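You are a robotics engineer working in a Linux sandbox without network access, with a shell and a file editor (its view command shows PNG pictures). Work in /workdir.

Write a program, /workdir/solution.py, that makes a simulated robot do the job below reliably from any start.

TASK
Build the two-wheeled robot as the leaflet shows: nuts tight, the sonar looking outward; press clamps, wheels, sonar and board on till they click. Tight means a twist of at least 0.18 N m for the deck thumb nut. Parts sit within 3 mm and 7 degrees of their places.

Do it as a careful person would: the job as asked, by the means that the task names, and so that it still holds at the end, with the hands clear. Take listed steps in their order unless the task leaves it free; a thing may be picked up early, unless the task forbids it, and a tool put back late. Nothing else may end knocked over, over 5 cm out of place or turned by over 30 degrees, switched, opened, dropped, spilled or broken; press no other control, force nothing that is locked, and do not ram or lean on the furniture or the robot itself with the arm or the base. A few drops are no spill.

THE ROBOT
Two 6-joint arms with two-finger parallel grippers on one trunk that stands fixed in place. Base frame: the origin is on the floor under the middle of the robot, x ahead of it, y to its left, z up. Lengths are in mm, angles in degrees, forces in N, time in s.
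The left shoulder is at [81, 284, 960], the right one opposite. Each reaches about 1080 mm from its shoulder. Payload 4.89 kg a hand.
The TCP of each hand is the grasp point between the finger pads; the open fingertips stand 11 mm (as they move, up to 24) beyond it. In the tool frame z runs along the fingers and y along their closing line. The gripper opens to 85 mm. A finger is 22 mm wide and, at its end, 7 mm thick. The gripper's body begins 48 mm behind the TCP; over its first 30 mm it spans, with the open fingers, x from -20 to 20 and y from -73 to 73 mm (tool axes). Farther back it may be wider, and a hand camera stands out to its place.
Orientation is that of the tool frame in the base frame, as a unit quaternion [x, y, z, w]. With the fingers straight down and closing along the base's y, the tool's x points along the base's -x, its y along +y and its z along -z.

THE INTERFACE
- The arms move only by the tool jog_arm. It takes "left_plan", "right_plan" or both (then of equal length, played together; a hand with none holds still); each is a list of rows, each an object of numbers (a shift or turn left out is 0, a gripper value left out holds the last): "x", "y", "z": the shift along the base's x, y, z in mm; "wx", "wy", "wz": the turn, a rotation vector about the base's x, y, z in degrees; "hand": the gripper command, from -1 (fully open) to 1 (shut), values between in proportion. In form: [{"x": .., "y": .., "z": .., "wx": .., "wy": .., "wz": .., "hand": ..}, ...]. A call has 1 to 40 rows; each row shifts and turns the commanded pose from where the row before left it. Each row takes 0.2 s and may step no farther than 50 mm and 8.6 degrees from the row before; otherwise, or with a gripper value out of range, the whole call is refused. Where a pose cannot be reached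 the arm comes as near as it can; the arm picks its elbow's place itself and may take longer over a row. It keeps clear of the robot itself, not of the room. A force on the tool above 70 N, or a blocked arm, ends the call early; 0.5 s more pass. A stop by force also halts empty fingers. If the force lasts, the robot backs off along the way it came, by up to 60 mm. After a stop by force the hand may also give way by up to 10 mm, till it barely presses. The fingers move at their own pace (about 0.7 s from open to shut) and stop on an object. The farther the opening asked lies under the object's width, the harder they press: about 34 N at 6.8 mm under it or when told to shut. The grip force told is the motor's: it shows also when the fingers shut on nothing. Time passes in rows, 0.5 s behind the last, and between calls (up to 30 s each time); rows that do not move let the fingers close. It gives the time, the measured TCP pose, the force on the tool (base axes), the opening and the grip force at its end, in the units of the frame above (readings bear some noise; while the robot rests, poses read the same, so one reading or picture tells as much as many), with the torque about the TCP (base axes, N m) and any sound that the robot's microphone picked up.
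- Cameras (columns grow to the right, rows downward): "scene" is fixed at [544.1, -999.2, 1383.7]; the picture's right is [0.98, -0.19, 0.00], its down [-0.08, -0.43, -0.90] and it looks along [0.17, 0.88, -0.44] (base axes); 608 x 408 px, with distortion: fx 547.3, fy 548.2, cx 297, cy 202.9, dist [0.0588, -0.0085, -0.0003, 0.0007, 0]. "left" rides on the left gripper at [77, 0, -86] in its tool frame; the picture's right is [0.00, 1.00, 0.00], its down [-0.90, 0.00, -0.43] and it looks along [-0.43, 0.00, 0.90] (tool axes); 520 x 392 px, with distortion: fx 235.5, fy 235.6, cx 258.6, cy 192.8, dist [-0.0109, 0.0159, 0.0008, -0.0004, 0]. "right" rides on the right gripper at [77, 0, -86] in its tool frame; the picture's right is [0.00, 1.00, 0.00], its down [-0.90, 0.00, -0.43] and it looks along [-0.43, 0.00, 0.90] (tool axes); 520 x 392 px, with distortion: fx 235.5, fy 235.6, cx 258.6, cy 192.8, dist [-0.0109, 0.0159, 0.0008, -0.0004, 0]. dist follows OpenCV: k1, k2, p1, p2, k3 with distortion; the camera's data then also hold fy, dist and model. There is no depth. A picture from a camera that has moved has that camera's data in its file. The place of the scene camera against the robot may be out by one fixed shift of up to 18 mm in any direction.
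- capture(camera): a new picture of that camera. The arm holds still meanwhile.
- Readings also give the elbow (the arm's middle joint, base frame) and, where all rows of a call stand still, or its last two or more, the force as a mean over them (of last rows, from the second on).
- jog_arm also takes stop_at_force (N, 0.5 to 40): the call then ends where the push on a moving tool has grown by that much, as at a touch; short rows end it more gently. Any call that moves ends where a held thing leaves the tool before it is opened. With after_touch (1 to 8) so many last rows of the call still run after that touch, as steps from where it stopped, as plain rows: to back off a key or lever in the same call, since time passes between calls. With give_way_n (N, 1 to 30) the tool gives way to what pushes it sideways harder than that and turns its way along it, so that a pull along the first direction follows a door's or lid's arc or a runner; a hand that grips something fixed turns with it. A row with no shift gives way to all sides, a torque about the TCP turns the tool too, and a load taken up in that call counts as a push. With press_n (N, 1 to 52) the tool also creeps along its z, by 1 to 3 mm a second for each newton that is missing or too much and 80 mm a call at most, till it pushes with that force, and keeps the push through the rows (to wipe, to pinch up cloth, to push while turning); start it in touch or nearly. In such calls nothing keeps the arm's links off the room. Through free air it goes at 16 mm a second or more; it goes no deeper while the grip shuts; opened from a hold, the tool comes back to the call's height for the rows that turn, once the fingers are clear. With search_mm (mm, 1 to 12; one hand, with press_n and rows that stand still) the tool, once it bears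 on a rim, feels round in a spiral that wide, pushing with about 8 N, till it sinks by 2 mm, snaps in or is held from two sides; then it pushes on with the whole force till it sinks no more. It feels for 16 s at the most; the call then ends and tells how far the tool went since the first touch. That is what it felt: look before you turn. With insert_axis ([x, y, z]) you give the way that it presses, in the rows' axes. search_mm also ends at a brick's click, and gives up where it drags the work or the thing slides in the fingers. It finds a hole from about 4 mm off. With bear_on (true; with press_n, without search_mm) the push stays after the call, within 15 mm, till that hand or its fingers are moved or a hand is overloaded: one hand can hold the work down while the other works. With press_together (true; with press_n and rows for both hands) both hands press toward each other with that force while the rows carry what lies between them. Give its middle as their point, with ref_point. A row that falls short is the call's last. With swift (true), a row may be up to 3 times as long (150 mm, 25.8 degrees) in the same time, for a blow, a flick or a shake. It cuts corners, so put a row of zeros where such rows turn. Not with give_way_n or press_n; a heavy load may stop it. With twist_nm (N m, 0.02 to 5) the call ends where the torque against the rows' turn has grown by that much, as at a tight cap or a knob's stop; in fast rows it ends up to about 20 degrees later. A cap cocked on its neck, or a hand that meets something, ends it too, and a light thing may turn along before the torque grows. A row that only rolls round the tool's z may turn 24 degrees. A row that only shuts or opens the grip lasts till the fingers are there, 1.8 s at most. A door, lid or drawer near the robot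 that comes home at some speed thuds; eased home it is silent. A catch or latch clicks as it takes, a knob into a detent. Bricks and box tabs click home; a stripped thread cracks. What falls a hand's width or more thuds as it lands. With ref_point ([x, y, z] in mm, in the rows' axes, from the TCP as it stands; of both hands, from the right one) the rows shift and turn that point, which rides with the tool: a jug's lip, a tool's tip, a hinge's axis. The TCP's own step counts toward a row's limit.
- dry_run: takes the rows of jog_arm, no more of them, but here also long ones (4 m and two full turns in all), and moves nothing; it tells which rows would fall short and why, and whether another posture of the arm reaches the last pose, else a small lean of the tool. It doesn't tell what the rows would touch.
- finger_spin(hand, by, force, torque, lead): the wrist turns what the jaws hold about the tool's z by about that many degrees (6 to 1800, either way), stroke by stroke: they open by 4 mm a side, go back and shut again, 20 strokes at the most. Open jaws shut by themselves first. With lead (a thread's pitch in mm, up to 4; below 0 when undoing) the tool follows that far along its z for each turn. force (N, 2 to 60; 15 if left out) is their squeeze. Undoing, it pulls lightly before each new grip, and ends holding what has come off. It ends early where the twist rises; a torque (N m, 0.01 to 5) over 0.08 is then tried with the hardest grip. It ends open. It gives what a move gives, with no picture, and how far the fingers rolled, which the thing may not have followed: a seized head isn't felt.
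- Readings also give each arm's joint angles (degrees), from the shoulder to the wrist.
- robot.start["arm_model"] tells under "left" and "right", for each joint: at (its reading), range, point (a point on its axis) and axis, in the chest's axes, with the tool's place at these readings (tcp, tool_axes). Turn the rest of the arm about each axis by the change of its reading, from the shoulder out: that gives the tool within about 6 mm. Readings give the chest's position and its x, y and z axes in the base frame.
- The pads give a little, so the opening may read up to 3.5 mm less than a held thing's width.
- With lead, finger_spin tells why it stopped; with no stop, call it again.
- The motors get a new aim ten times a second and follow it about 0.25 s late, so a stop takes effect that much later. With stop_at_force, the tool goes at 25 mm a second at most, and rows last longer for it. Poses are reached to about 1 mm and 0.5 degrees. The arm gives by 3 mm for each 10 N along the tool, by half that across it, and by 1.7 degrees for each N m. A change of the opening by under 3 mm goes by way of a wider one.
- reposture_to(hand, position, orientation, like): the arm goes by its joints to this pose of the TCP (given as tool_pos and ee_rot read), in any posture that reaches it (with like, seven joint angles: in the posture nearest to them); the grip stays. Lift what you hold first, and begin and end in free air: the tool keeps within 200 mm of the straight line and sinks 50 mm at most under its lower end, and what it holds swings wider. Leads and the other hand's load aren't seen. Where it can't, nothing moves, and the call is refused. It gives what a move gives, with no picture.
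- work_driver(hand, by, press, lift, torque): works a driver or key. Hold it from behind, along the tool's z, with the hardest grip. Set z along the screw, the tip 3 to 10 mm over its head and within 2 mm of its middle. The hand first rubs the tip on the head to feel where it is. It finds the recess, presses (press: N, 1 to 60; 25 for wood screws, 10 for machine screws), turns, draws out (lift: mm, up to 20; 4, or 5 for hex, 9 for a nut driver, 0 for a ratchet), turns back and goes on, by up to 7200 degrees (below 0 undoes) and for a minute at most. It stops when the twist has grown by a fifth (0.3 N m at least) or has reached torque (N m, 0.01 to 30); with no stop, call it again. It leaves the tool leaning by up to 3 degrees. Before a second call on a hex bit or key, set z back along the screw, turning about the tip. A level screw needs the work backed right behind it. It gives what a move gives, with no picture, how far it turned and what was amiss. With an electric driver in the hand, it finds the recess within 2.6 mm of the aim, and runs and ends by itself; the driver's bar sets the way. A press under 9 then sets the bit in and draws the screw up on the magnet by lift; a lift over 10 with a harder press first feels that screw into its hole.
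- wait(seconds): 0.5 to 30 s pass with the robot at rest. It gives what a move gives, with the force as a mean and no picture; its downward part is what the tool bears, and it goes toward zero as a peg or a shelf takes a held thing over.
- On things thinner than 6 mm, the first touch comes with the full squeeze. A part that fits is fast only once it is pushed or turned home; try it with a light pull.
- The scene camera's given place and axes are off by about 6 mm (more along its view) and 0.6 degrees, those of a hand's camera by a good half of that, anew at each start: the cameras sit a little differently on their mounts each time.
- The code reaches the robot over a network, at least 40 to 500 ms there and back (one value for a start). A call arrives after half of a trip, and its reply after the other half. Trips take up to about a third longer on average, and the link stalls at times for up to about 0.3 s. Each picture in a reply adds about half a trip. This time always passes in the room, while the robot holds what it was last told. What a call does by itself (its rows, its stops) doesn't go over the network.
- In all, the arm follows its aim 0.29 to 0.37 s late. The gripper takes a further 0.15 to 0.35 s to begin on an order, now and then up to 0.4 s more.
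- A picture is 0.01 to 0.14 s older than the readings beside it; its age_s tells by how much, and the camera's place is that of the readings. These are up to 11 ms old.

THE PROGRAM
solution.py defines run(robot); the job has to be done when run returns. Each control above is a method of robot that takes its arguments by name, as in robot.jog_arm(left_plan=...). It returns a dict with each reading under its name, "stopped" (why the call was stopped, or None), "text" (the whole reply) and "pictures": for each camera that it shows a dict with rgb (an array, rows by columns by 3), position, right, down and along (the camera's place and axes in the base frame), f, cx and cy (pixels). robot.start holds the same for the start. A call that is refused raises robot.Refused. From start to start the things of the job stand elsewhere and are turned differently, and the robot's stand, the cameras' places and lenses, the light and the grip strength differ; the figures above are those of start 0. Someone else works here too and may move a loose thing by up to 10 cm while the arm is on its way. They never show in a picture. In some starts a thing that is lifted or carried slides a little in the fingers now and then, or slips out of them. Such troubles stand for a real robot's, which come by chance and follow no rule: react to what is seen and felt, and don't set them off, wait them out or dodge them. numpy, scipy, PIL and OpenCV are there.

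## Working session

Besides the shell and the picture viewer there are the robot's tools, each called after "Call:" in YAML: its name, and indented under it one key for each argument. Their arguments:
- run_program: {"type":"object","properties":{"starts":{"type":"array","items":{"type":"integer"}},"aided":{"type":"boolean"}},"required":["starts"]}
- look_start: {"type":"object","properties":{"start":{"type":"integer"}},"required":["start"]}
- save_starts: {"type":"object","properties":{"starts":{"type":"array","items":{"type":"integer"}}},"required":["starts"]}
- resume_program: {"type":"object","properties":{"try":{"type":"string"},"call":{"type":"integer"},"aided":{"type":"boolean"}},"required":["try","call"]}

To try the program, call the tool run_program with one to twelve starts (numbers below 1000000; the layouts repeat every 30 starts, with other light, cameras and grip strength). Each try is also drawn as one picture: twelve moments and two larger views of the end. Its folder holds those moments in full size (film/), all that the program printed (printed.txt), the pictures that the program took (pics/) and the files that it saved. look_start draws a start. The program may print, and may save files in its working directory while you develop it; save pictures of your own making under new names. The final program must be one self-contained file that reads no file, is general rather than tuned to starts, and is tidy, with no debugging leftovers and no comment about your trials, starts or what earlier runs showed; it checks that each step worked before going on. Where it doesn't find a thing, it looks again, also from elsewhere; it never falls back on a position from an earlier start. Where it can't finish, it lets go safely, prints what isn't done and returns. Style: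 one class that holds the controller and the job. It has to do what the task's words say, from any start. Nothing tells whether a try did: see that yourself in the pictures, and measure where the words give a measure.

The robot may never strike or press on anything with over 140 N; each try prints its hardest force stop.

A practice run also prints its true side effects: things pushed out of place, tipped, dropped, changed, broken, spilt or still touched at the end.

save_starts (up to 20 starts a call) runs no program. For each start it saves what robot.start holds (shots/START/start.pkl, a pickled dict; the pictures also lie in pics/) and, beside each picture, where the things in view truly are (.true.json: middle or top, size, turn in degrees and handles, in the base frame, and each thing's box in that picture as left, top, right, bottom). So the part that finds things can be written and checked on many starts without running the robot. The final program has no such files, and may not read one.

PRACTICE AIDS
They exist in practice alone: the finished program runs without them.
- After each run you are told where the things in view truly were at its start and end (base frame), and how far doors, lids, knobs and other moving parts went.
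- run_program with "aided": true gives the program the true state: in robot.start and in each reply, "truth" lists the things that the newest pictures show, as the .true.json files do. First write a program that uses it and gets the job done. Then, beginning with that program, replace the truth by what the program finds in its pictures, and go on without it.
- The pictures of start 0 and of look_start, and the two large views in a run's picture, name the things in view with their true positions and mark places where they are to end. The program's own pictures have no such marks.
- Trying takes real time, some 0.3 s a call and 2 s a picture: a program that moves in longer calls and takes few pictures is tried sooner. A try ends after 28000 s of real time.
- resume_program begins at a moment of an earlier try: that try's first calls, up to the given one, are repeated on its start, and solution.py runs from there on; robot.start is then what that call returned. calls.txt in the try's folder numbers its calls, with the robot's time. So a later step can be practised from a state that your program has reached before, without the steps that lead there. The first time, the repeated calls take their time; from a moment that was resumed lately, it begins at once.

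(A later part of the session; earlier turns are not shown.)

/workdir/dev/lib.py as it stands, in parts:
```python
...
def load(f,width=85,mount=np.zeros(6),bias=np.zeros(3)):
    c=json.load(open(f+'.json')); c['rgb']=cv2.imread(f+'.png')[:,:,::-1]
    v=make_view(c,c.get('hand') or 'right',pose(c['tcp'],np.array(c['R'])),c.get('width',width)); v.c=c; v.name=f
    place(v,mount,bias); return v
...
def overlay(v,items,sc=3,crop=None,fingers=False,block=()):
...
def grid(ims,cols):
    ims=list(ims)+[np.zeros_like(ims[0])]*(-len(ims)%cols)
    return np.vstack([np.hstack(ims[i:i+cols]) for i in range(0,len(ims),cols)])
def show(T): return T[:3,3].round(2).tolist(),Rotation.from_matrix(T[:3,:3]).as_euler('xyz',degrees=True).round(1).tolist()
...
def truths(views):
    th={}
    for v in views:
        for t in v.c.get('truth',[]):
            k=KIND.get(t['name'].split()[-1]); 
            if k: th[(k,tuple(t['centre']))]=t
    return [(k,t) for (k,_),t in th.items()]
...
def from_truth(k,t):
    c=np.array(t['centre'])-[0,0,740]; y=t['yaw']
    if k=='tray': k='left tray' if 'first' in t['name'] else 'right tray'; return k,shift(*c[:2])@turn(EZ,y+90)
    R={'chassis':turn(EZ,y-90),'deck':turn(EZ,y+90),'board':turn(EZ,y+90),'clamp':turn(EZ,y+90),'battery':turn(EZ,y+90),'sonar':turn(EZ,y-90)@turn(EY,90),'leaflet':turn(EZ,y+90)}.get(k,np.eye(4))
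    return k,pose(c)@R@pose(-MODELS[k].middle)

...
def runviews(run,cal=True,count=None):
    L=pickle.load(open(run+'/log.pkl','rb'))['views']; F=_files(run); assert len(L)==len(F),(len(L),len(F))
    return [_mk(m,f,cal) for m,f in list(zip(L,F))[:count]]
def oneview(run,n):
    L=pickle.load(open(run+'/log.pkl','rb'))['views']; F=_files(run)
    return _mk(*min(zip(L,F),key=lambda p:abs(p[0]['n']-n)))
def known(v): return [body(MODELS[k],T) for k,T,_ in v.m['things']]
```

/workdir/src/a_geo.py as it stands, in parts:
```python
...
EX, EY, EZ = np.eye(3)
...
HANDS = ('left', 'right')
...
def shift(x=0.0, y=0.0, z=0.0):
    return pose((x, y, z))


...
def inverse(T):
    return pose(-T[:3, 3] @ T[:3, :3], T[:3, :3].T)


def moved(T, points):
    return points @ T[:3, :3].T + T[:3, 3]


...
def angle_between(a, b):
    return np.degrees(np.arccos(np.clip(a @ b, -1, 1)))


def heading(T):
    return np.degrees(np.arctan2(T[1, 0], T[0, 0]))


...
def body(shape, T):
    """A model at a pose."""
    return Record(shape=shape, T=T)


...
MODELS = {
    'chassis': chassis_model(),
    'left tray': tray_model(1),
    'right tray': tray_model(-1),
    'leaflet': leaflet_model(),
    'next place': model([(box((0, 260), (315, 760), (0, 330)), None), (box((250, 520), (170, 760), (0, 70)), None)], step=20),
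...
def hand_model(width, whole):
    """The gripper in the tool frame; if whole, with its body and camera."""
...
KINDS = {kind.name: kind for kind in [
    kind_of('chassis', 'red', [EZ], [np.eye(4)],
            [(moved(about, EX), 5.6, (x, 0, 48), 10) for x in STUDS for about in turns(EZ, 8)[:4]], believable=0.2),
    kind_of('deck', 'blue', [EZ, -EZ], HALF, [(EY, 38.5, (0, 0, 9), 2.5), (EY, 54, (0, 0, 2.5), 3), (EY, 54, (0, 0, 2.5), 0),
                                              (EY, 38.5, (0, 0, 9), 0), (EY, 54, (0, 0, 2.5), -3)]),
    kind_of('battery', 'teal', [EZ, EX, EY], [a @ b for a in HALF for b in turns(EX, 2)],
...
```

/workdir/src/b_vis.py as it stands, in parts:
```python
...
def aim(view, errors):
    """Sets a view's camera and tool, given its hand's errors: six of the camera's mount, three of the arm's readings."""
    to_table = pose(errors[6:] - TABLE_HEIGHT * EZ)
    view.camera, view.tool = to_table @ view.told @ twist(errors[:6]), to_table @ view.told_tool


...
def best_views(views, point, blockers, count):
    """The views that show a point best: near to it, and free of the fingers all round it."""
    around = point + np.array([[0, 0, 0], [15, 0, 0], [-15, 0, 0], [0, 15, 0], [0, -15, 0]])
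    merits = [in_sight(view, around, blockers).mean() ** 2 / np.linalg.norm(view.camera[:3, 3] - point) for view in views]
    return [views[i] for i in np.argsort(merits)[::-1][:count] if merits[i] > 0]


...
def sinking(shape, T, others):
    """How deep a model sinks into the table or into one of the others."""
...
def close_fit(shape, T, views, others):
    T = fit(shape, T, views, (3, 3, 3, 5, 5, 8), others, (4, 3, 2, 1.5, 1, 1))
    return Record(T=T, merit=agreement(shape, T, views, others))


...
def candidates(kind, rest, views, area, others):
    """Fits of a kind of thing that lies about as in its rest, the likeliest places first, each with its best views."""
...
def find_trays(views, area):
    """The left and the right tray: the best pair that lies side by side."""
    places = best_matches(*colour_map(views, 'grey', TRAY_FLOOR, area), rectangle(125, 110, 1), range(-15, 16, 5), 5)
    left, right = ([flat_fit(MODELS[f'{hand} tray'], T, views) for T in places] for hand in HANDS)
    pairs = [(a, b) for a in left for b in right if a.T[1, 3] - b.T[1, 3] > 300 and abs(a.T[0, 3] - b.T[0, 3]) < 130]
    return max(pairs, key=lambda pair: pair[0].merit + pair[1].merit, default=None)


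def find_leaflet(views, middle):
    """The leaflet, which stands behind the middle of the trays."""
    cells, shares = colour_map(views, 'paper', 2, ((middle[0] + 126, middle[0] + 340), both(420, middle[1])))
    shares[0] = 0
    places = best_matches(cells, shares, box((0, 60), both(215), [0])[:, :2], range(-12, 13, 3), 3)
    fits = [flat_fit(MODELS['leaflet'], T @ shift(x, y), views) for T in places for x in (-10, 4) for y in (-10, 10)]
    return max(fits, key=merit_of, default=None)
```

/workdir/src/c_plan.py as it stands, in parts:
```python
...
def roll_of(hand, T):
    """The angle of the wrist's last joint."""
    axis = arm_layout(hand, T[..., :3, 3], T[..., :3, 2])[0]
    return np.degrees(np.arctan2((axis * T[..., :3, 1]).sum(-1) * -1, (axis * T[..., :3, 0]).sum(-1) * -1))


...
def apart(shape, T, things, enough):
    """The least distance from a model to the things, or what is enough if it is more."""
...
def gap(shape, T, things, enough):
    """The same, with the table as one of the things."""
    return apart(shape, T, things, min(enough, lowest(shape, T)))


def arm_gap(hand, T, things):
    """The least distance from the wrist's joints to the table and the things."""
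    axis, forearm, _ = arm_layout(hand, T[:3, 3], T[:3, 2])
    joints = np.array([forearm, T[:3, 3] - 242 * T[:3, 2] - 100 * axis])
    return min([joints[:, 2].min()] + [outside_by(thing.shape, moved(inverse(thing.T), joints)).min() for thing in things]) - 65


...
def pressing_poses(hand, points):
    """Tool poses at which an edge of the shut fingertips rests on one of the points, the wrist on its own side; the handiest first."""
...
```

```bash
cd /workdir && cat > dev/x10.py <<'EOF'
exec(open('/workdir/dev/lib.py').read())
for s in (1032,1035,1037,1030):
    V=runviews(f'/workdir/runs/027_start{s}',count=17); K=known(V[16]); V=V[:16]
    tr=truths(V); print(s,[(k,show(T)[0][:2],show(T)[1][2]) for k,T,_ in V[15].m['things']],[ (show(b.T)) for b in K[3:]],[(k,t['centre'],t['yaw']) for k,t in tr if k in('chassis','leaflet')])
    k,T=from_truth(*[(k,t) for k,t in tr if k=='chassis'][0]); sh=MODELS[k]
    near=best_views(V,moved(T,sh.middle),K,4); f=close_fit(sh,T,near,K); print('  true start',show(f.T),f.merit,[round(sinking(sh,f.T,[b]),1) for b in K])
    for f,near in candidates(KINDS['chassis'],shift(z=2)@KINDS['chassis'].rests[0],V,((500,1100),(-520,520)),K): print('   ',show(f.T),round(f.merit,2),round(sinking(sh,f.T,K),1))
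EOF
OMP_NUM_THREADS=1 python dev/x10.py 2>&1 | sed 's/, / /g'
```

```text
1032 [('left tray' [788.9 239.42] 3.4) ('right tray' [791.48 -208.69] 0.0) ('next place' [788.9 239.42] 0.0)] [([978.7 -17.19 -0.0] [-0.0 -0.0 -4.9])] [('chassis' [842.0 20.0 770.0] -64.0) ('leaflet' [1072.0 -25.0 873.0] -94.0)]
  true start ([842.92 18.4 -4.58] [-0.2 2.0 -153.5]) 0.3819049729151286 [np.float64(7.1) np.float64(7.1) np.float64(7.1) np.float64(7.1)]
    ([842.73 18.31 -4.54] [-0.3 1.9 -153.6]) 0.39 7.0
    ([925.62 59.41 -3.34] [0.2 1.0 25.9]) 0.16 7.5
    ([759.73 -24.33 -6.1] [-1.1 3.8 -152.6]) 0.12 11.3
1035 [('left tray' [789.78 144.65] 0.0) ('right tray' [806.22 -310.98] -0.4) ('next place' [789.78 144.65] 0.0)] [([965.33 -30.69 -0.0] [0.0 -0.0 0.8])] [('chassis' [806.0 -108.0 770.0] 79.0) ('leaflet' [1059.0 -26.0 873.0] -88.0)]
  true start ([802.77 -110.53 -5.29] [0.3 0.8 -10.5]) 0.586725622858954 [np.float64(6.4) np.float64(6.4) np.float64(6.4) np.float64(6.4)]
    ([802.79 -110.27 -5.88] [0.7 0.5 -10.7]) 0.59 6.9
    ([710.37 -99.69 -4.56] [0.3 1.4 176.7]) 0.14 6.4
    ([892.79 -131.72 -0.54] [-2.2 -1.4 -14.1]) 0.17 5.8
1037 [('left tray' [700.53 108.76] 3.4) ('right tray' [693.01 -355.11] 11.9) ('next place' [700.53 108.76] 0.0)] [([863.48 -142.0 0.0] [0.0 0.0 -0.4])] [('chassis' [720.0 -130.0 770.0] -90.0) ('leaflet' [956.0 -140.0 873.0] -90.0)]
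  true start ([722.85 -129.63 -6.64] [0.0 0.0 179.9]) 0.5994611858332461 [np.float64(6.7) np.float64(6.7) np.float64(6.7) np.float64(6.7)]
    ([722.86 -129.64 -6.65] [0.0 0.0 179.9]) 0.6 6.7
    ([815.87 -137.66 -5.14] [-0.2 -0.3 -9.2]) 0.12 15.9
    ([629.56 -129.04 -11.36] [-0.2 6.5 179.2]) 0.16 19.2
1030 [('left tray' [842.96 243.82] -0.7) ('right tray' [925.14 -199.55] 1.5) ('next place' [842.96 243.82] 0.0)] [([1022.73 -44.36 0.0] [-0.0 0.0 2.1]) ([880.73 16.7 -2.35] [-0.5 -0.0 0.2])] [('chassis' [879.0 18.0 770.0] 90.0) ('leaflet' [1113.0 -39.0 873.0] -88.0)]
  true start ([880.83 17.08 -1.52] [0.4 0.0 0.2]) 0.4832547062100595 [np.float64(1.8) np.float64(1.8) np.float64(1.8) np.float64(1.8) np.float64(1.8)]
```

```bash
cd /workdir && cat > dev/x10.py <<'EOF'
exec(open('/workdir/dev/lib.py').read())
for run in sorted(glob.glob('/workdir/runs/027_*'))+sorted(glob.glob('/workdir/runs/023_*')):
    L=pickle.load(open(run+'/log.pkl','rb'))['views']; E=L[-1]['errors']
    V=runviews(run,count=16); tr=truths(V)
    for v in V: aim(v,E[HANDS.index(v.hand)])
    t0=time.time(); T=find_trays(V,((400,1100),(-640,600))); mid=(T[0].T[:3,3]+T[1].T[:3,3])/2; lf=find_leaflet(V,mid)
    tt=sorted([t for k,t in tr if k=='tray'],key=lambda t:-t['centre'][1]); ll=[t for k,t in tr if k=='leaflet']
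    print(run[-4:],E[:,:3].round(1).tolist(),E[:,8].round(1),[((a.T[:2,3]-t['centre'][:2]).round(1).tolist(),round(heading(a.T)-t['yaw']-90,1),round(a.merit,2)) for a,t in zip(T,tt)],[(moved(lf.T,np.array([93,0,0]))[:2]-t['centre'][:2]).round().tolist() for t in ll],round(lf.merit,2),'%.0fs'%(time.time()-t0))
EOF
OMP_NUM_THREADS=1 python dev/x10.py 2>&1 | sed 's/, / /g; s/np.float64//g'
```

```text
1030 [[-0.3 0.3 -3.8] [-3.3 -1.5 -6.1]] [-0.7  0.4] [([1.0 -0.6] (-0.1) (0.47)) ([-0.5 0.7] (0.2) (0.57))] [[2.0 -1.0]] 0.62 14s
1031 [[-2.0 3.2 -3.8] [3.1 0.8 6.6]] [0.2 0.7] [([-0.3 -0.2] (-0.4) (0.5)) ([-0.4 0.8] (0.0) (0.56))] [[1.0 1.0]] 0.62 15s
1032 [[0.0 0.0 0.0] [0.0 0.0 0.0]] [0. 0.] [([3.3 0.6] (-0.1) (0.39)) ([-2.1 -3.8] (0.0) (0.48))] [[-1.0 -0.0]] 0.61 15s
1033 [[3.3 0.9 0.5] [0.0 2.5 -1.1]] [-0.7  0.7] [([-0.1 -0.3] (-0.0) (0.5)) ([-0.4 3.1] (-0.1) (0.4))] [[1.0 -4.0]] 0.53 11s
1034 [[1.6 -0.6 5.2] [-1.5 -0.4 -0.3]] [0.1 0.2] [([-0.9 -0.3] (-0.0) (0.57)) ([-0.9 0.3] (-0.1) (0.59))] [[2.0 -2.0]] 0.62 15s
1035 [[0.0 0.0 0.0] [0.0 0.0 0.0]] [0. 0.] [([-0.3 -1.3] (0.0) (0.45)) ([-2.8 0.8] (-0.4) (0.47))] [[-1.0 -3.0]] 0.53 10s
1036 [[-0.6 0.3 -1.3] [-3.3 2.2 -5.6]] [-0.2  0.9] [([-1.6 0.2] (0.0) (0.52)) ([-0.8 0.7] (0.1) (0.57))] [[1.0 -2.0]] 0.55 14s
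1037 [[0.0 0.0 0.0] [0.0 0.0 0.0]] [0. 0.] [([3.3 -2.1] (-0.9) (0.37)) ([3.1 -0.2] (-0.2) (0.5))] [[0.0 -3.0]] 0.61 11s
1021 [[1.0 -0.5 6.8] [0.2 1.9 -1.0]] [-0.6  0.3] [([-0.6 -1.2] (-0.1) (0.55)) ([-0.5 -0.4] (-0.1) (0.59))] [[-1.0 -1.0]] 0.71 9s
1022 [[3.0 -3.8 0.5] [-0.9 -1.2 -7.8]] [0.2 1.2] [([-0.9 0.0] (0.0) (0.55)) ([-0.8 0.2] (-0.3) (0.6))] [[-1.0 -3.0]] 0.79 10s
1026 [[1.6 2.2 -2.3] [3.4 3.1 3.6]] [0.  0.9] [([-0.8 -0.8] (-0.2) (0.51)) ([-0.6 -0.0] (-0.0) (0.55))] [[-1.0 -1.0]] 0.67 11s
1029 [[0.4 2.7 -0.5] [2.6 1.9 -4.7]] [0.4 0.2] [([-0.7 -0.4] (-0.1) (0.51)) ([-0.3 0.2] (-0.0) (0.54))] [[2.0 -0.0]] 0.62 9s
```

```bash
cd /workdir && grep -n "#2[2-9][0-9]" runs/027_start1036/trace.txt | head -12 | cut -c1-200; sed -n '238,245p' runs/027_start1036/calls.txt | tr '\n' ';'; echo; grep -n "#2[5-9][0-9]" runs/027_start1031/trace.txt | head -14 | cut -c1-200;  sed -n '278,287p' runs/027_start1031/calls.txt | tr '\n' ';'
```

```text
80:  #220 hold [-0.09, 0.38, 0.86] [0.4, -0.4, -0.4] ['0.61', '0.58'] truth[-0.4, -1.0, 0.6]
81:  #220 chassis True [-0.13 0.47 -0.00|0.0 0.0 -0.1] 0.74 truth[-0.1, -0.2, 0.0]
82:   #222 heard snap
83:  #222 feel 1.7 [-0.7, -0.3, 1.7] [-0.6, 0.7, -0.1] [-0.08, 0.11, -0.03] True 28.7
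84:t509 #224 do_step wheel
85:  #230 refine wheel True [674.6 -224.4 30.2|-0.0 -0.0 179.9] d0.5 ['0.81', '0.79'] truth[0.4, -0.6, -0.2]
86:  #230 pick wheel right w52 g0.0 cost1.5 lean 0>0 roll 84>67 open 68>62
87:  #232 refine wheel True [674.7 -224.4 30.2|-0.0 -0.0 180.0] d0.1 ['0.80', '0.78', '0.79'] truth[0.3, -0.6, -0.2]
88:  #242 hold [-0.31, 0.53, -0.01] [0.4, 0.4, -0.4] ['0.67', '0.72'] truth[-0.1, -1.3, -0.1]
89:  #242 chassis True [1.58 0.58 0.00|-0.0 -0.0 0.4] 0.72 truth[0.4, -0.6, 0.0]
90:   #243 heard pop
91:   #244 stopped stopped in row 3 (left hand): the held thing left the tool; the commanded pose is now the measured one 
238 540.3 s jog_arm;239 542.0 s jog_arm;240 548.0 s jog_arm;241 548.1 s capture;242 548.2 s capture;243 552.8 s jog_arm;244 555.5 s jog_arm;245 560.1 s jog_arm;
91:   #250 stopped stopped in row 10 (right hand): the held thing left the tool; the commanded pose is now the measured one 
92:  #250 SETBACK the wheel slipped out of the fingers
93:  #259 chassis True [-0.31 -0.58 -0.00|0.0 0.0 -0.1] 0.74 truth[-0.7, -0.0, 0.0]
94:t639 #259 do_step wheel
95:  #267 refine wheel False [625.5 -43.6 25.8|0.0 0.0 0.0] d0.0 ['0.02', '0.04'] truth[32.5, -106.4, 4.2]
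97:  #272 refine wheel True [658.2 -149.9 30.6|0.0 0.0 -179.1] d0.3 ['0.77', '0.82'] truth[-0.2, -0.1, -0.6]
98:  #272 pick wheel right w52 g0.0 cost1.4 lean 0>0 roll 78>66 open 68>62
99:  #274 refine wheel True [658.1 -149.8 30.8|-0.0 0.0 -179.1] d0.2 ['0.76', '0.80', '0.81'] truth[-0.1, -0.2, -0.8]
100:  #284 hold [-0.27, -0.51, 0.33] [0.2, 0.3, -0.0] ['0.61', '0.62'] truth[-0.3, -0.8, -0.9]
101:  #284 chassis True [-0.14 -0.03 0.00|0.0 -0.0 -0.1] 0.67 truth[-0.9, -0.1, -0.0]
102:   #286 stopped stopped in row 3 (left hand): the held thing left the tool; the commanded pose is now the measured one 
103:  #286 SETBACK the left arm was stopped: stopped in row 3 (left hand): the held thing left the tool; the commanded pose is now the measured one
104:  #286 put [657.7 -149.8 30.8|-0.0 -0.2 -179.0]
105:  #289 feel 3.5 [-0.9, -0.8, 3.5] [-0.1, 0.4, 0.2] [-0.02, 0.02, 0.0] True 51.5
278 683.4 s jog_arm;279 685.2 s jog_arm;280 687.7 s jog_arm;281 694.1 s jog_arm;282 695.6 s jog_arm;283 695.8 s capture;284 696.1 s capture;285 700.8 s jog_arm;286 703.3 s jog_arm;287 708.0 s jog_arm;
```

```bash
cd /workdir && cat > dev/x11.py <<'EOF'
exec(open('/workdir/dev/lib.py').read())
for run,n in (('027_start1033',268),('027_start1030',307),('027_start1031',323)):
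    v=oneview('/workdir/runs/'+run,n); K=known(v); hand=v.hand; k,H=v.m['load']; O=v.m['other'][0]
    if v.m['width']<80: hand=HANDS[1-HANDS.index(hand)]; O=v.tool
    ch=[b for b in K if b.shape is MODELS['chassis']][0]; bat=[b for b in K if b.shape is MODELS['battery']][0]
    print(run,v.n,hand,show(ch.T),show(O),roll_of(HANDS[1-HANDS.index(hand)],O))
    seat=ch.T@shift(0,58,26.4)@inverse(H)
    busy=[body(hand_model(62,True),T) for T in (seat,shift(z=35)@seat,O)]; fingers=hand_model(0,True)
    P=pressing_poses(hand,moved(ch.T,np.array([(-35,-8,32.)]))); R=[]
    for T in P:
        R.append((min(apart(fingers,shift(z=z)@T,busy,80) for z in (0,30)),gap(fingers,shift(z=7)@T,K,6),gap(fingers,T,[b for b in K if b is not bat],6),arm_gap(hand,T,K),arm_gap(hand,T,busy),angle_between(T[:3,2],-EZ),np.degrees(np.arctan2(T[1,2],T[0,2])),roll_of(hand,T)))
    R=np.array(R); print(len(P),(R[:,0]>8).sum(),(R[:,1]>=4).sum(),(R[:,2]>=3).sum(),(R[:,3]>20).sum(),(R[:,4]>20).sum()); ok=(R[:,1]>=4)&(R[:,2]>=3)&(R[:,3]>20)
    print(R[ok][np.argsort(-np.minimum(R[ok][:,0],R[ok][:,4]))][:5].round(0).astype(int).tolist())
EOF
OMP_NUM_THREADS=1 python dev/x11.py 2>&1 | sed 's/, / /g; s/np.float64//g'
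```

```text
027_start1033 268 left ([675.62 -131.83 -0.0] [0.0 -0.0 179.9]) ([675.51 -208.41 47.23] [179.9 -0.1 90.1]) -96.98221308185714
106 0 100 86 106 96
[[-1 6 6 115 102 50 -120 -109] [-5 5 6 71 113 50 -90 -64] [-7 6 6 115 102 50 -120 71] [-8 5 6 112 101 50 -120 -19] [-8 5 6 71 113 50 -90 116]]
027_start1030 307 right ([844.17 34.6 0.0] [-0.0 0.0 179.7]) ([844.56 -41.65 48.68] [-180.0 -0.2 89.7]) -68.27524117661991
62 0 55 50 62 9
[[-20 6 6 53 21 50 0 -18] [-22 5 5 97 10 30 0 -21] [-22 5 5 97 10 30 0 159] [-23 6 6 94 14 30 0 68] [-28 6 6 86 6 40 0 -20]]
027_start1031 322 right ([626.89 23.97 -0.0] [-0.0 -0.0 176.4]) ([662.04 39.93 80.37] [-140.0 0.0 179.9]) 10.790647503223932
121 0 86 64 121 15
[[-22 6 6 55 10 50 0 156] [-22 6 6 55 10 50 0 -24] [-30 6 6 90 14 40 0 153] [-30 6 6 90 14 40 0 -27] [-30 6 6 133 -17 20 60 36]]
```

```bash
cd /workdir && grep "#2[4-9][0-9] " runs/027_start1034/trace.txt | head -22 | sed "s/'//g; s/, / /g" | cut -c1-150; grep "#5[01][0-9] " runs/027_start1034/trace.txt | sed "s/'//g; s/, / /g" | cut -c1-150; cat > dev/x12.py <<'EOF'
exec(open('/workdir/dev/lib.py').read())
ims=[]
for n in (275,276,283):
    v=oneview('/workdir/runs/027_start1034',n); K=known(v)
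    print(v.n,v.hand,[(t['name'],t['centre'],t['yaw'],t['tilt'],t['size']) for t in v.c['truth'] if abs(t['centre'][1]-10)<60 and ('motor' in t['name'] or 'wheel' in t['name'] or 'chassis' in t['name'])])
    print([(k,moved(T,MODELS[k].middle).round(1).tolist()) for k,T,s in v.m['things'] if k in('motor','wheel','chassis','clamp') and abs(T[1,3]-10)<60])
    b=min([b for b in K if b.shape is MODELS['motor']],key=lambda b:b.T[1,3])
    ims.append(overlay(v,[b]+[c for c in K if c is not b and c.shape.radius<100],3,(170,140)))
cv2.imwrite('/workdir/pics/m.png',grid(ims,3))
EOF
OMP_NUM_THREADS=1 python dev/x12.py 2>&1 | sed 's/, / /g; s/np.float64//g'
```

```text
  #244 hold [0.0 0.0 -0.0] [0.0 0.0 0.0] [0.63 0.62] truth[0.4 0.3 0.1]
  #244 chassis True [0.85 0.65 -0.00|0.0 -0.0 0.2] 0.76 truth[0.1 -0.1 0.0]
   #246 heard snap
  #246 feel 2.3 [-0.7 0.0 2.3] [-0.1 0.1 -0.5] [0.06 0.13 0.0] True 28.3
t590 #248 do_step wheel
  #254 refine wheel True [725.0 -275.0 30.1|0.0 0.0 0.1] d0.3 [0.87 0.83] truth[0.0 0.0 -0.1]
  #254 pick wheel right w52 g0.0 cost1.6 lean 0>0 roll -91>70 open 68>62
  #256 refine wheel True [724.9 -275.1 30.3|0.0 0.0 0.1] d0.3 [0.86 0.83 0.84] truth[0.1 0.1 -0.3]
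  #270 hold [1.03 0.57 -0.54] [-0.3 0.3 0.0] [0.67 0.72] truth[0.2 -0.1 -0.9]
  #270 chassis True [0.39 -0.29 0.00|0.0 0.0 0.0] 0.73 truth[0.5 0.6 -0.0]
  #273 chassis True [0.10 -0.19 -0.00|0.0 0.0 0.0] 0.67 truth[0.6 0.4 -0.0]
  #276 feel 2.4 [0.5 -0.4 2.4] [0.2 0.6 0.1] [-0.03 0.01 0.01] True 0.0
  #277 steady left [-35.5 -18.3 52.8|-139.3 0.3 0.0] [-5.1 0.6 19.1]
  #279 chassis True [-0.12 -0.11 0.00|-0.0 0.0 -0.0] 0.64 truth[0.5 0.3 -0.0]
  #281 feel 11.4 [-1.0 -11.4 1.3] [-0.3 -0.7 0.5] [0.04 -0.03 0.02] True 51.7
  #284 chassis True [-0.74 -0.93 -0.00|0.0 -0.0 -0.7] 0.63 truth[-0.2 0.4 -0.0]
  #286 feel 12.0 [0.5 -12.0 0.2] [0.9 -1.5 0.5] [0.01 -0.04 0.03] True 51.7
  #289 chassis True [-0.15 -0.05 0.00|0.0 0.0 0.0] 0.63 truth[-0.4 0.4 -0.0]
  #293 feel 14.5 [-0.2 -14.5 1.3] [1.4 -0.2 2.8] [0.0 -0.05 0.02] True 51.7
  #296 chassis True [-0.05 0.05 -0.00|-0.0 -0.0 -0.0] 0.64 truth[0.6 0.4 -0.0]
  #298 feel 11.3 [0.4 -11.3 -0.4] [0.2 -0.8 -0.9] [0.02 0.01 0.01] True 51.7
  #501 refine wheel True [723.5 -243.9 13.6|90.0 0.0 2.4] d0.3 [0.81 0.79 0.84] truth[0.5 0.9 0.4]
  #511 hold [1.3 0.38 -0.29] [0.1 -3.9 0.1] [0.79 0.81] truth[-0.1 0.9 -0.4]
  #511 chassis True [-0.33 0.16 0.00|-0.0 -0.0 -0.1] 0.80 truth[-0.4 0.4 -0.0]
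  #514 chassis True [0.21 -0.16 -0.00|0.0 0.0 0.0] 0.76 truth[-0.2 0.3 -0.0]
  #516 feel 3.0 [0.0 -0.2 3.0] [0.4 0.7 1.3] [0.0 0.03 0.0] True 0.0
  #517 steady left [-35.0 -9.9 55.8|-159.9 0.1 4.1] [-4.8 1.4 19.7]
  #519 chassis True [-0.06 0.15 0.00|0.0 0.0 -0.0] 0.77 truth[-0.3 0.4 -0.0]
273 left [('robot chassis' [764.0 32.0 770.0] -90.0 0 [98.0 158.0 60.0]) ('drive motor' [764.0 64.0 766.0] 159.0 90 [20.0 20.0 57.0]) ('drive motor' [763.0 -1.0 766.0] -96.0 90 [20.0 20.0 57.0]) ('motor clamp' [764.0 58.0 767.0] 89.0 0 [22.0 28.0 29.0]) ('motor clamp' [764.0 6.0 767.0] 89.0 0 [22.0 28.0 29.0]) ('drive wheel' [763.0 -46.0 774.0] 177.0 90 [52.0 52.0 16.0])]
[('chassis' [763.5 31.4 30.0]) ('wheel' [762.8 -45.9 34.9]) ('motor' [763.4 -1.8 26.0]) ('motor' [763.5 64.5 26.0]) ('clamp' [763.4 5.4 26.3]) ('clamp' [763.5 57.4 26.3])]
278 right [('robot chassis' [764.0 32.0 770.0] -90.0 0 [98.0 158.0 60.0]) ('drive motor' [764.0 64.0 766.0] 147.0 90 [20.0 20.0 57.0]) ('drive motor' [763.0 -1.0 766.0] -134.0 90 [20.0 20.0 57.0]) ('motor clamp' [764.0 58.0 767.0] 89.0 0 [22.0 28.0 29.0]) ('motor clamp' [764.0 6.0 767.0] 89.0 0 [22.0 28.0 29.0]) ('drive wheel' [763.0 -46.0 774.0] 177.0 90 [52.0 52.0 16.0])]
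[('chassis' [763.4 31.6 30.0]) ('wheel' [762.5 -45.9 35.4]) ('motor' [763.3 -1.6 26.0]) ('motor' [763.4 64.7 26.0]) ('clamp' [763.3 5.6 26.3]) ('clamp' [763.4 57.6 26.3])]
283 right [('robot chassis' [764.0 33.0 770.0] -91.0 0 [98.0 158.0 60.0]) ('drive motor' [765.0 65.0 766.0] 12.0 90 [20.0 20.0 57.0]) ('drive motor' [764.0 1.0 766.0] -135.0 90 [20.0 20.0 57.0]) ('motor clamp' [765.0 59.0 767.0] 89.0 0 [22.0 28.0 29.0]) ('motor clamp' [764.0 7.0 767.0] 88.0 0 [22.0 28.0 29.0]) ('drive wheel' [764.0 -41.0 766.0] 166.0 90 [52.0 52.0 16.0])]
[('chassis' [763.5 31.7 30.0]) ('wheel' [763.3 -40.9 26.7]) ('motor' [763.4 -1.5 26.0]) ('motor' [763.5 64.8 26.0]) ('clamp' [763.5 5.7 26.3]) ('clamp' [763.5 57.7 26.3])]
```

View /workdir/pics/m.png

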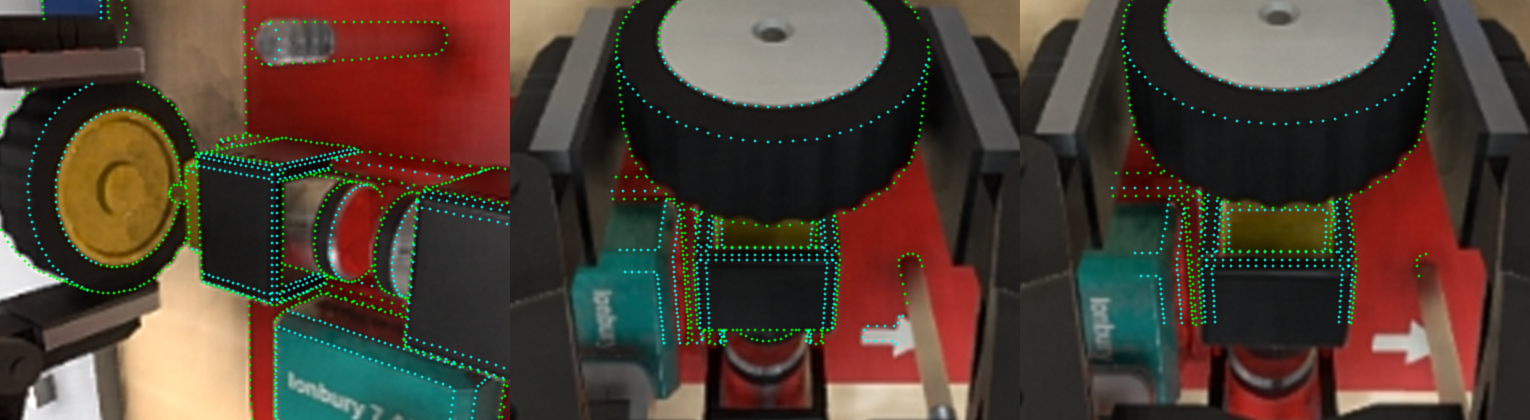

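```bash
cd /workdir && f() { grep "#$2 " runs/027_start$1/trace.txt | sed "s/'//g; s/, / /g" | cut -c1-160; }; f 1031 '4[2-4][0-9]' | head -9; echo; f 1031 '5[4-9][0-9]'; f 1031 '6[0-1][0-9]';  echo; f 1036 '5[2-5][0-9]'; echo; f 1034 '5[67][0-9]'; f 1033 '5[4-8][0-9]'
```

```text
  #420 hold [-0.36 0.37 -0.55] [-0.5 0.5 -0.0] [0.27 0.22] truth[-0.2 -0.1 -0.4]
  #420 chassis True [-0.67 0.84 0.00|-0.0 -0.0 0.3] 0.71 truth[-0.3 -0.5 -0.0]
  #422 feel 2.1 [0.6 0.4 2.1] [-0.5 -0.6 1.0] [0.05 -0.01 -0.04] True 15.8
  #426 chassis True [0.07 -0.33 0.00|-0.0 -0.0 -0.2] 0.68 truth[-0.2 -0.8 -0.0]
t1006 #426 do_step pillar
  #431 refine pillar True [670.2 261.8 20.3|0.0 -0.0 19.3] d0.3 [0.64 0.67] truth[-0.2 -0.8 -0.3]
  #431 pick pillar left w16 g0.0 cost1.2 lean 0>0 roll -8>19 open 32>26
  #434 refine pillar False [670.2 261.8 20.3|0.0 -0.0 19.3] d0.0 [0.64 0.67 0.21] truth[-0.2 -0.8 -0.3]
  #438 refine pillar True [670.3 261.7 20.3|-0.0 0.0 20.6] d0.2 [0.66 0.66] truth[-0.3 -0.7 -0.3]

  #540 chassis True [0.25 0.02 -0.00|-0.0 0.0 -0.0] 0.69 truth[0.2 0.0 0.0]
t1264 #540 do_step nut
  #546 refine nut True [651.5 -115.6 10.9|-0.0 0.0 3.2] d4.0 [0.78 0.74] truth[-0.5 -0.4 0.1]
  #546 pick nut right w26 g0.0 cost1.1 lean 0>0 roll -12>-2 open 42>36
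  #548 refine nut True [651.7 -115.5 10.9|-0.2 -1.9 6.1] d0.2 [0.71 0.71 0.79] truth[-0.7 -0.5 0.1]
  #557 hold [-0.63 0.31 -0.1] [0.4 1.4 -0.1] [0.38 0.51] truth[-0.6 -0.6 0.2]
  #557 chassis True [-0.09 -0.26 0.00|-0.0 0.0 0.0] 0.69 truth[0.1 -0.3 0.0]
  #559 feel 2.0 [-0.2 -0.3 2.0] [0.7 0.6 0.2] [-0.15 -0.04 0.02] True 25.9
  #563 chassis True [0.41 0.31 -0.00|0.0 -0.0 0.1] 0.66 truth[-0.5 -1.0 0.0]
  #567 chassis True [0.58 -0.58 0.00|0.0 0.0 0.2] 0.61 truth[0.1 -1.6 -0.0]
  #569 feel 4.3 [-0.8 0.3 4.3] [0.6 -0.6 -0.5] [0.02 0.02 0.01] True 0.0
  #570 steady right [-65.8 50.3 36.1|-179.9 50.6 93.0] [-4.2 0.0 17.7]
  #574 chassis True [-0.14 -0.87 -0.00|-0.0 -0.0 1.2] 0.75 truth[-0.1 -0.4 -0.0]
   #583 stopped the grip shut on nothing 286.0
  #585 unsteady [4.8 -2.4 18.7]
  #586 SETBACK the nut is not tight
  #593 chassis False [0.00 -0.00 0.00|0.0 0.0 0.0] 0.10 truth[21.9 9.6 -0.0]
  #597 chassis True [-0.01 0.04 0.25|-0.1 0.2 -0.1] 0.70 truth[-0.5 -0.6 0.0]
t1567 #597 do_step nut
  #602 chassis True [-0.15 0.19 0.00|-0.0 0.0 0.2] 0.65 truth[-0.6 -0.4 0.0]
  #604 feel 3.6 [-0.1 -0.9 3.6] [0.0 -0.2 0.8] [0.02 -0.02 -0.01] True 0.0
  #605 steady right [-68.2 49.5 31.9|129.3 0.1 11.6] [-4.0 -0.7 19.5]
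  #608 chassis True [-0.29 -0.08 -0.00|-0.0 0.0 -0.1] 0.75 truth[-0.9 -0.4 0.0]
   #613 stopped the twist at the wrist rose to the torque asked for 1.0
  #614 unsteady [-0.3 -0.8 19.8]
  #617 chassis True [0.06 1.05 0.00|0.0 0.0 1.2] 0.72 truth[-0.6 -0.4 -0.0]
t1624 #617 do_step nut

  #521 chassis True [0.81 0.40 0.00|0.0 -0.0 0.5] 0.66 truth[0.5 -0.3 0.0]
  #525 chassis True [-0.30 0.32 0.00|-0.0 -0.0 -0.0] 0.71 truth[0.2 0.0 -0.0]
  #527 feel 3.9 [-0.1 0.5 3.9] [0.3 -0.1 1.1] [0.03 -0.01 0.0] True 0.1
  #528 steady right [-66.3 48.4 32.2|129.3 0.1 1.8] [-5.1 -0.9 21.1]
  #532 chassis True [-0.46 0.02 -0.00|0.0 -0.0 0.1] 0.77 truth[-0.2 -1.0 0.0]
   #541 stopped the twist at the wrist rose to the torque asked for 78.0
  #542 unsteady [-0.8 -0.3 21.1]
  #545 chassis False [0.00 -0.00 0.00|0.0 0.0 0.0] 0.22 truth[4.8 2.0 5.0]
  #549 chassis False [0.00 -0.00 0.00|0.0 0.0 0.0] 0.24 truth[5.8 3.0 0.0]
  #552 chassis True [-5.36 -3.52 0.00|-0.0 0.0 -1.2] 0.59 truth[0.3 -0.3 -0.0]
  #552 SETBACK the nut does not lie in its seat
  #556 chassis True [-0.11 0.31 -0.00|-0.0 -0.0 -0.0] 0.73 truth[0.2 -0.0 0.0]
t1341 #556 do_step nut

   #560 heard snap
  #560 feel 1.7 [-0.2 1.7 0.3] [-0.7 4.3 0.5] [-0.01 0.0 0.0] False 51.3
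  #562 unsteady [-3.3 -1.4 19.3]
t1202 #563 do_step sonar
  #570 refine sonar True [737.3 -81.5 12.3|179.4 80.7 -93.8] d0.2 [0.84 0.83] truth[0.1 0.0 -0.2]
  #570 SETBACK the sonar cannot be gripped
  #578 chassis True [-0.22 -0.15 -0.00|0.0 0.0 0.1] 0.79 truth[-0.1 0.4 0.0]
t1255 #578 do_step sonar
  #543 refine nut True [628.2 -270.3 7.0|0.0 0.0 -1.2] d1.3 [0.62 0.62] truth[-0.2 0.3 0.0]
  #543 pick nut right w26 g0.0 cost1.0 lean 0>0 roll -3>-15 open 42>36
  #545 refine nut True [628.2 -270.2 7.0|0.0 0.0 -2.8] d0.1 [0.59 0.63 0.60] truth[-0.2 0.2 -0.0]
  #554 hold [-3.71 0.43 3.67] [0.4 -7.9 0.0] [0.64 0.53] truth[-4.0 0.4 3.8]
  #554 chassis True [0.19 0.12 0.00|-0.0 -0.0 0.1] 0.76 truth[0.4 -0.3 0.0]
  #556 feel 3.5 [0.1 -0.2 3.5] [0.4 0.6 0.7] [0.01 -0.05 -0.01] True 26.2
  #559 hold [2.6 -0.03 -3.6] [-0.0 6.9 0.0] [0.54 0.58] truth[-1.1 -0.1 0.3]
  #559 chassis True [-0.20 0.17 -0.00|0.0 0.0 0.1] 0.77 truth[0.2 -0.1 0.0]
  #561 feel 1.9 [0.1 0.3 1.9] [0.0 0.8 0.4] [-0.11 -0.01 -0.03] True 26.2
  #565 chassis True [0.96 -0.08 -0.00|0.0 0.0 -0.0] 0.77 truth[0.2 -0.2 0.0]
  #570 chassis True [-0.56 -0.43 0.00|0.0 -0.0 -0.1] 0.71 truth[-0.4 -0.6 0.0]
  #572 feel 1.6 [0.3 0.0 1.6] [0.1 -0.2 0.8] [-0.02 -0.04 -0.03] True 0.2
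  #573 steady left [-71.7 -48.4 32.0|-139.4 -0.0 -29.9] [-6.4 2.9 19.7]
  #576 chassis True [0.52 0.26 0.00|-0.0 -0.0 -0.2] 0.80 truth[0.1 -0.4 0.0]
   #585 stopped the twist at the wrist rose to the torque asked for 77.0
  #586 unsteady [0.3 -0.5 21.3]
  #589 chassis True [-0.44 -3.03 -0.00|0.0 -0.0 -2.8] 0.72 truth[-0.3 -0.4 0.0]
t1622 #589 do_step nut
```

```bash
cd /workdir && cat > dev/x13.py <<'EOF'
exec(open('/workdir/dev/lib.py').read())
L=pickle.load(open('/workdir/runs/027_start1031/log.pkl','rb'))['views']
for m in L:
    if m['n'] in (574,590,593,608,617,655,656,657,658,670,671,672,674,688): print(m['n'],[(t['name'][-4:],t['centre'],t['yaw']) for t in m['truth'] if 'chassis' in t['name'] or ('nut' in t['name'] and t['centre'][2]>780)])
ims=[]
for r,n in (('1036',544),('1036',545),('1031',574),('1031',590),('1031',434),('1034',570)):
    v=oneview('/workdir/runs/027_start'+r,n); im=(v.rgb[:,:,::-1]*255).astype(np.uint8).copy(); cv2.putText(im,f'{r}:{v.n}',(3,12),0,.45,(255,0,255),1); ims.append(im)
cv2.imwrite('/workdir/pics/m.png',grid(ims,3))
EOF
OMP_NUM_THREADS=1 python dev/x13.py 2>&1 | sed 's/, / /g; s/np.float64//g'; sed -n '575,586p' runs/027_start1031/calls.txt | tr '\n' ';'; grep "#6[5-9][0-9] " runs/027_start1031/trace.txt | sed "s/'//g; s/, / /g" | cut -c1-160
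```

```text
574 [('ssis' [627.0 25.0 770.0] -92.0) (' nut' [591.0 26.0 802.0] 113.0)]
593 [('ssis' [649.0 35.0 770.0] -101.0) (' nut' [614.0 42.0 796.0] 91.0)]
608 [('ssis' [649.0 35.0 770.0] -101.0) (' nut' [614.0 42.0 796.0] 92.0)]
617 [('ssis' [649.0 34.0 770.0] -100.0) (' nut' [614.0 40.0 796.0] 90.0)]
671 [('ssis' [652.0 11.0 770.0] -121.0) (' nut' [706.0 -22.0 796.0] -83.0) (' nut' [621.0 30.0 796.0] 69.0)]
575 1339.8 s jog_arm;576 1341.3 s jog_arm;577 1343.9 s jog_arm;578 1345.5 s jog_arm;579 1409.6 s finger_spin;580 1414.6 s jog_arm;581 1480.7 s finger_spin;582 1485.7 s jog_arm;583 1532.1 s finger_spin;584 1533.7 s jog_arm;585 1535.1 s jog_arm;586 1537.1 s jog_arm;  #650 feel 4.4 [-0.4 -0.6 4.4] [0.8 -0.7 -0.2] [0.03 -0.06 -0.03] True 0.0
  #651 steady right [64.5 47.3 36.0|-179.6 51.0 40.3] [-2.1 -0.9 20.0]
  #654 chassis True [0.27 0.52 -0.00|0.0 0.0 -0.0] 0.69 truth[-0.7 -0.6 0.0]
   #663 stopped the grip shut on nothing 510.0
  #666 unsteady [3.0 -2.5 20.6]
  #667 SETBACK the nut is not tight
  #673 chassis False [0.00 0.00 0.00|0.0 0.0 0.0] 0.11 truth[2.3 -23.6 0.0]
  #677 chassis True [-0.22 -0.24 -0.08|-0.6 -0.0 0.1] 0.70 truth[-0.1 -0.7 0.0]
t1966 #677 do_step nut
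  #680 chassis True [-0.46 0.51 0.00|-0.0 0.0 0.1] 0.71 truth[-0.2 -0.1 0.0]
  #682 feel 3.7 [1.2 0.9 3.7] [1.6 -0.6 0.1] [-0.01 -0.03 -0.01] True 0.0
  #683 steady left [64.9 -45.9 35.4|179.3 50.8 -29.8] [-1.5 -0.6 19.6]
  #686 chassis True [0.92 -0.63 -0.00|0.0 -0.0 -0.1] 0.55 truth[0.2 -1.1 0.0]
   #691 stopped the twist at the wrist rose to the torque asked for 52.0
  #692 unsteady [-1.6 -0.2 19.7]
  #695 chassis True [-0.04 0.61 0.00|-0.0 -0.0 -0.2] 0.65 truth[-0.5 -0.5 -0.0]
t2034 #695 do_step board
```

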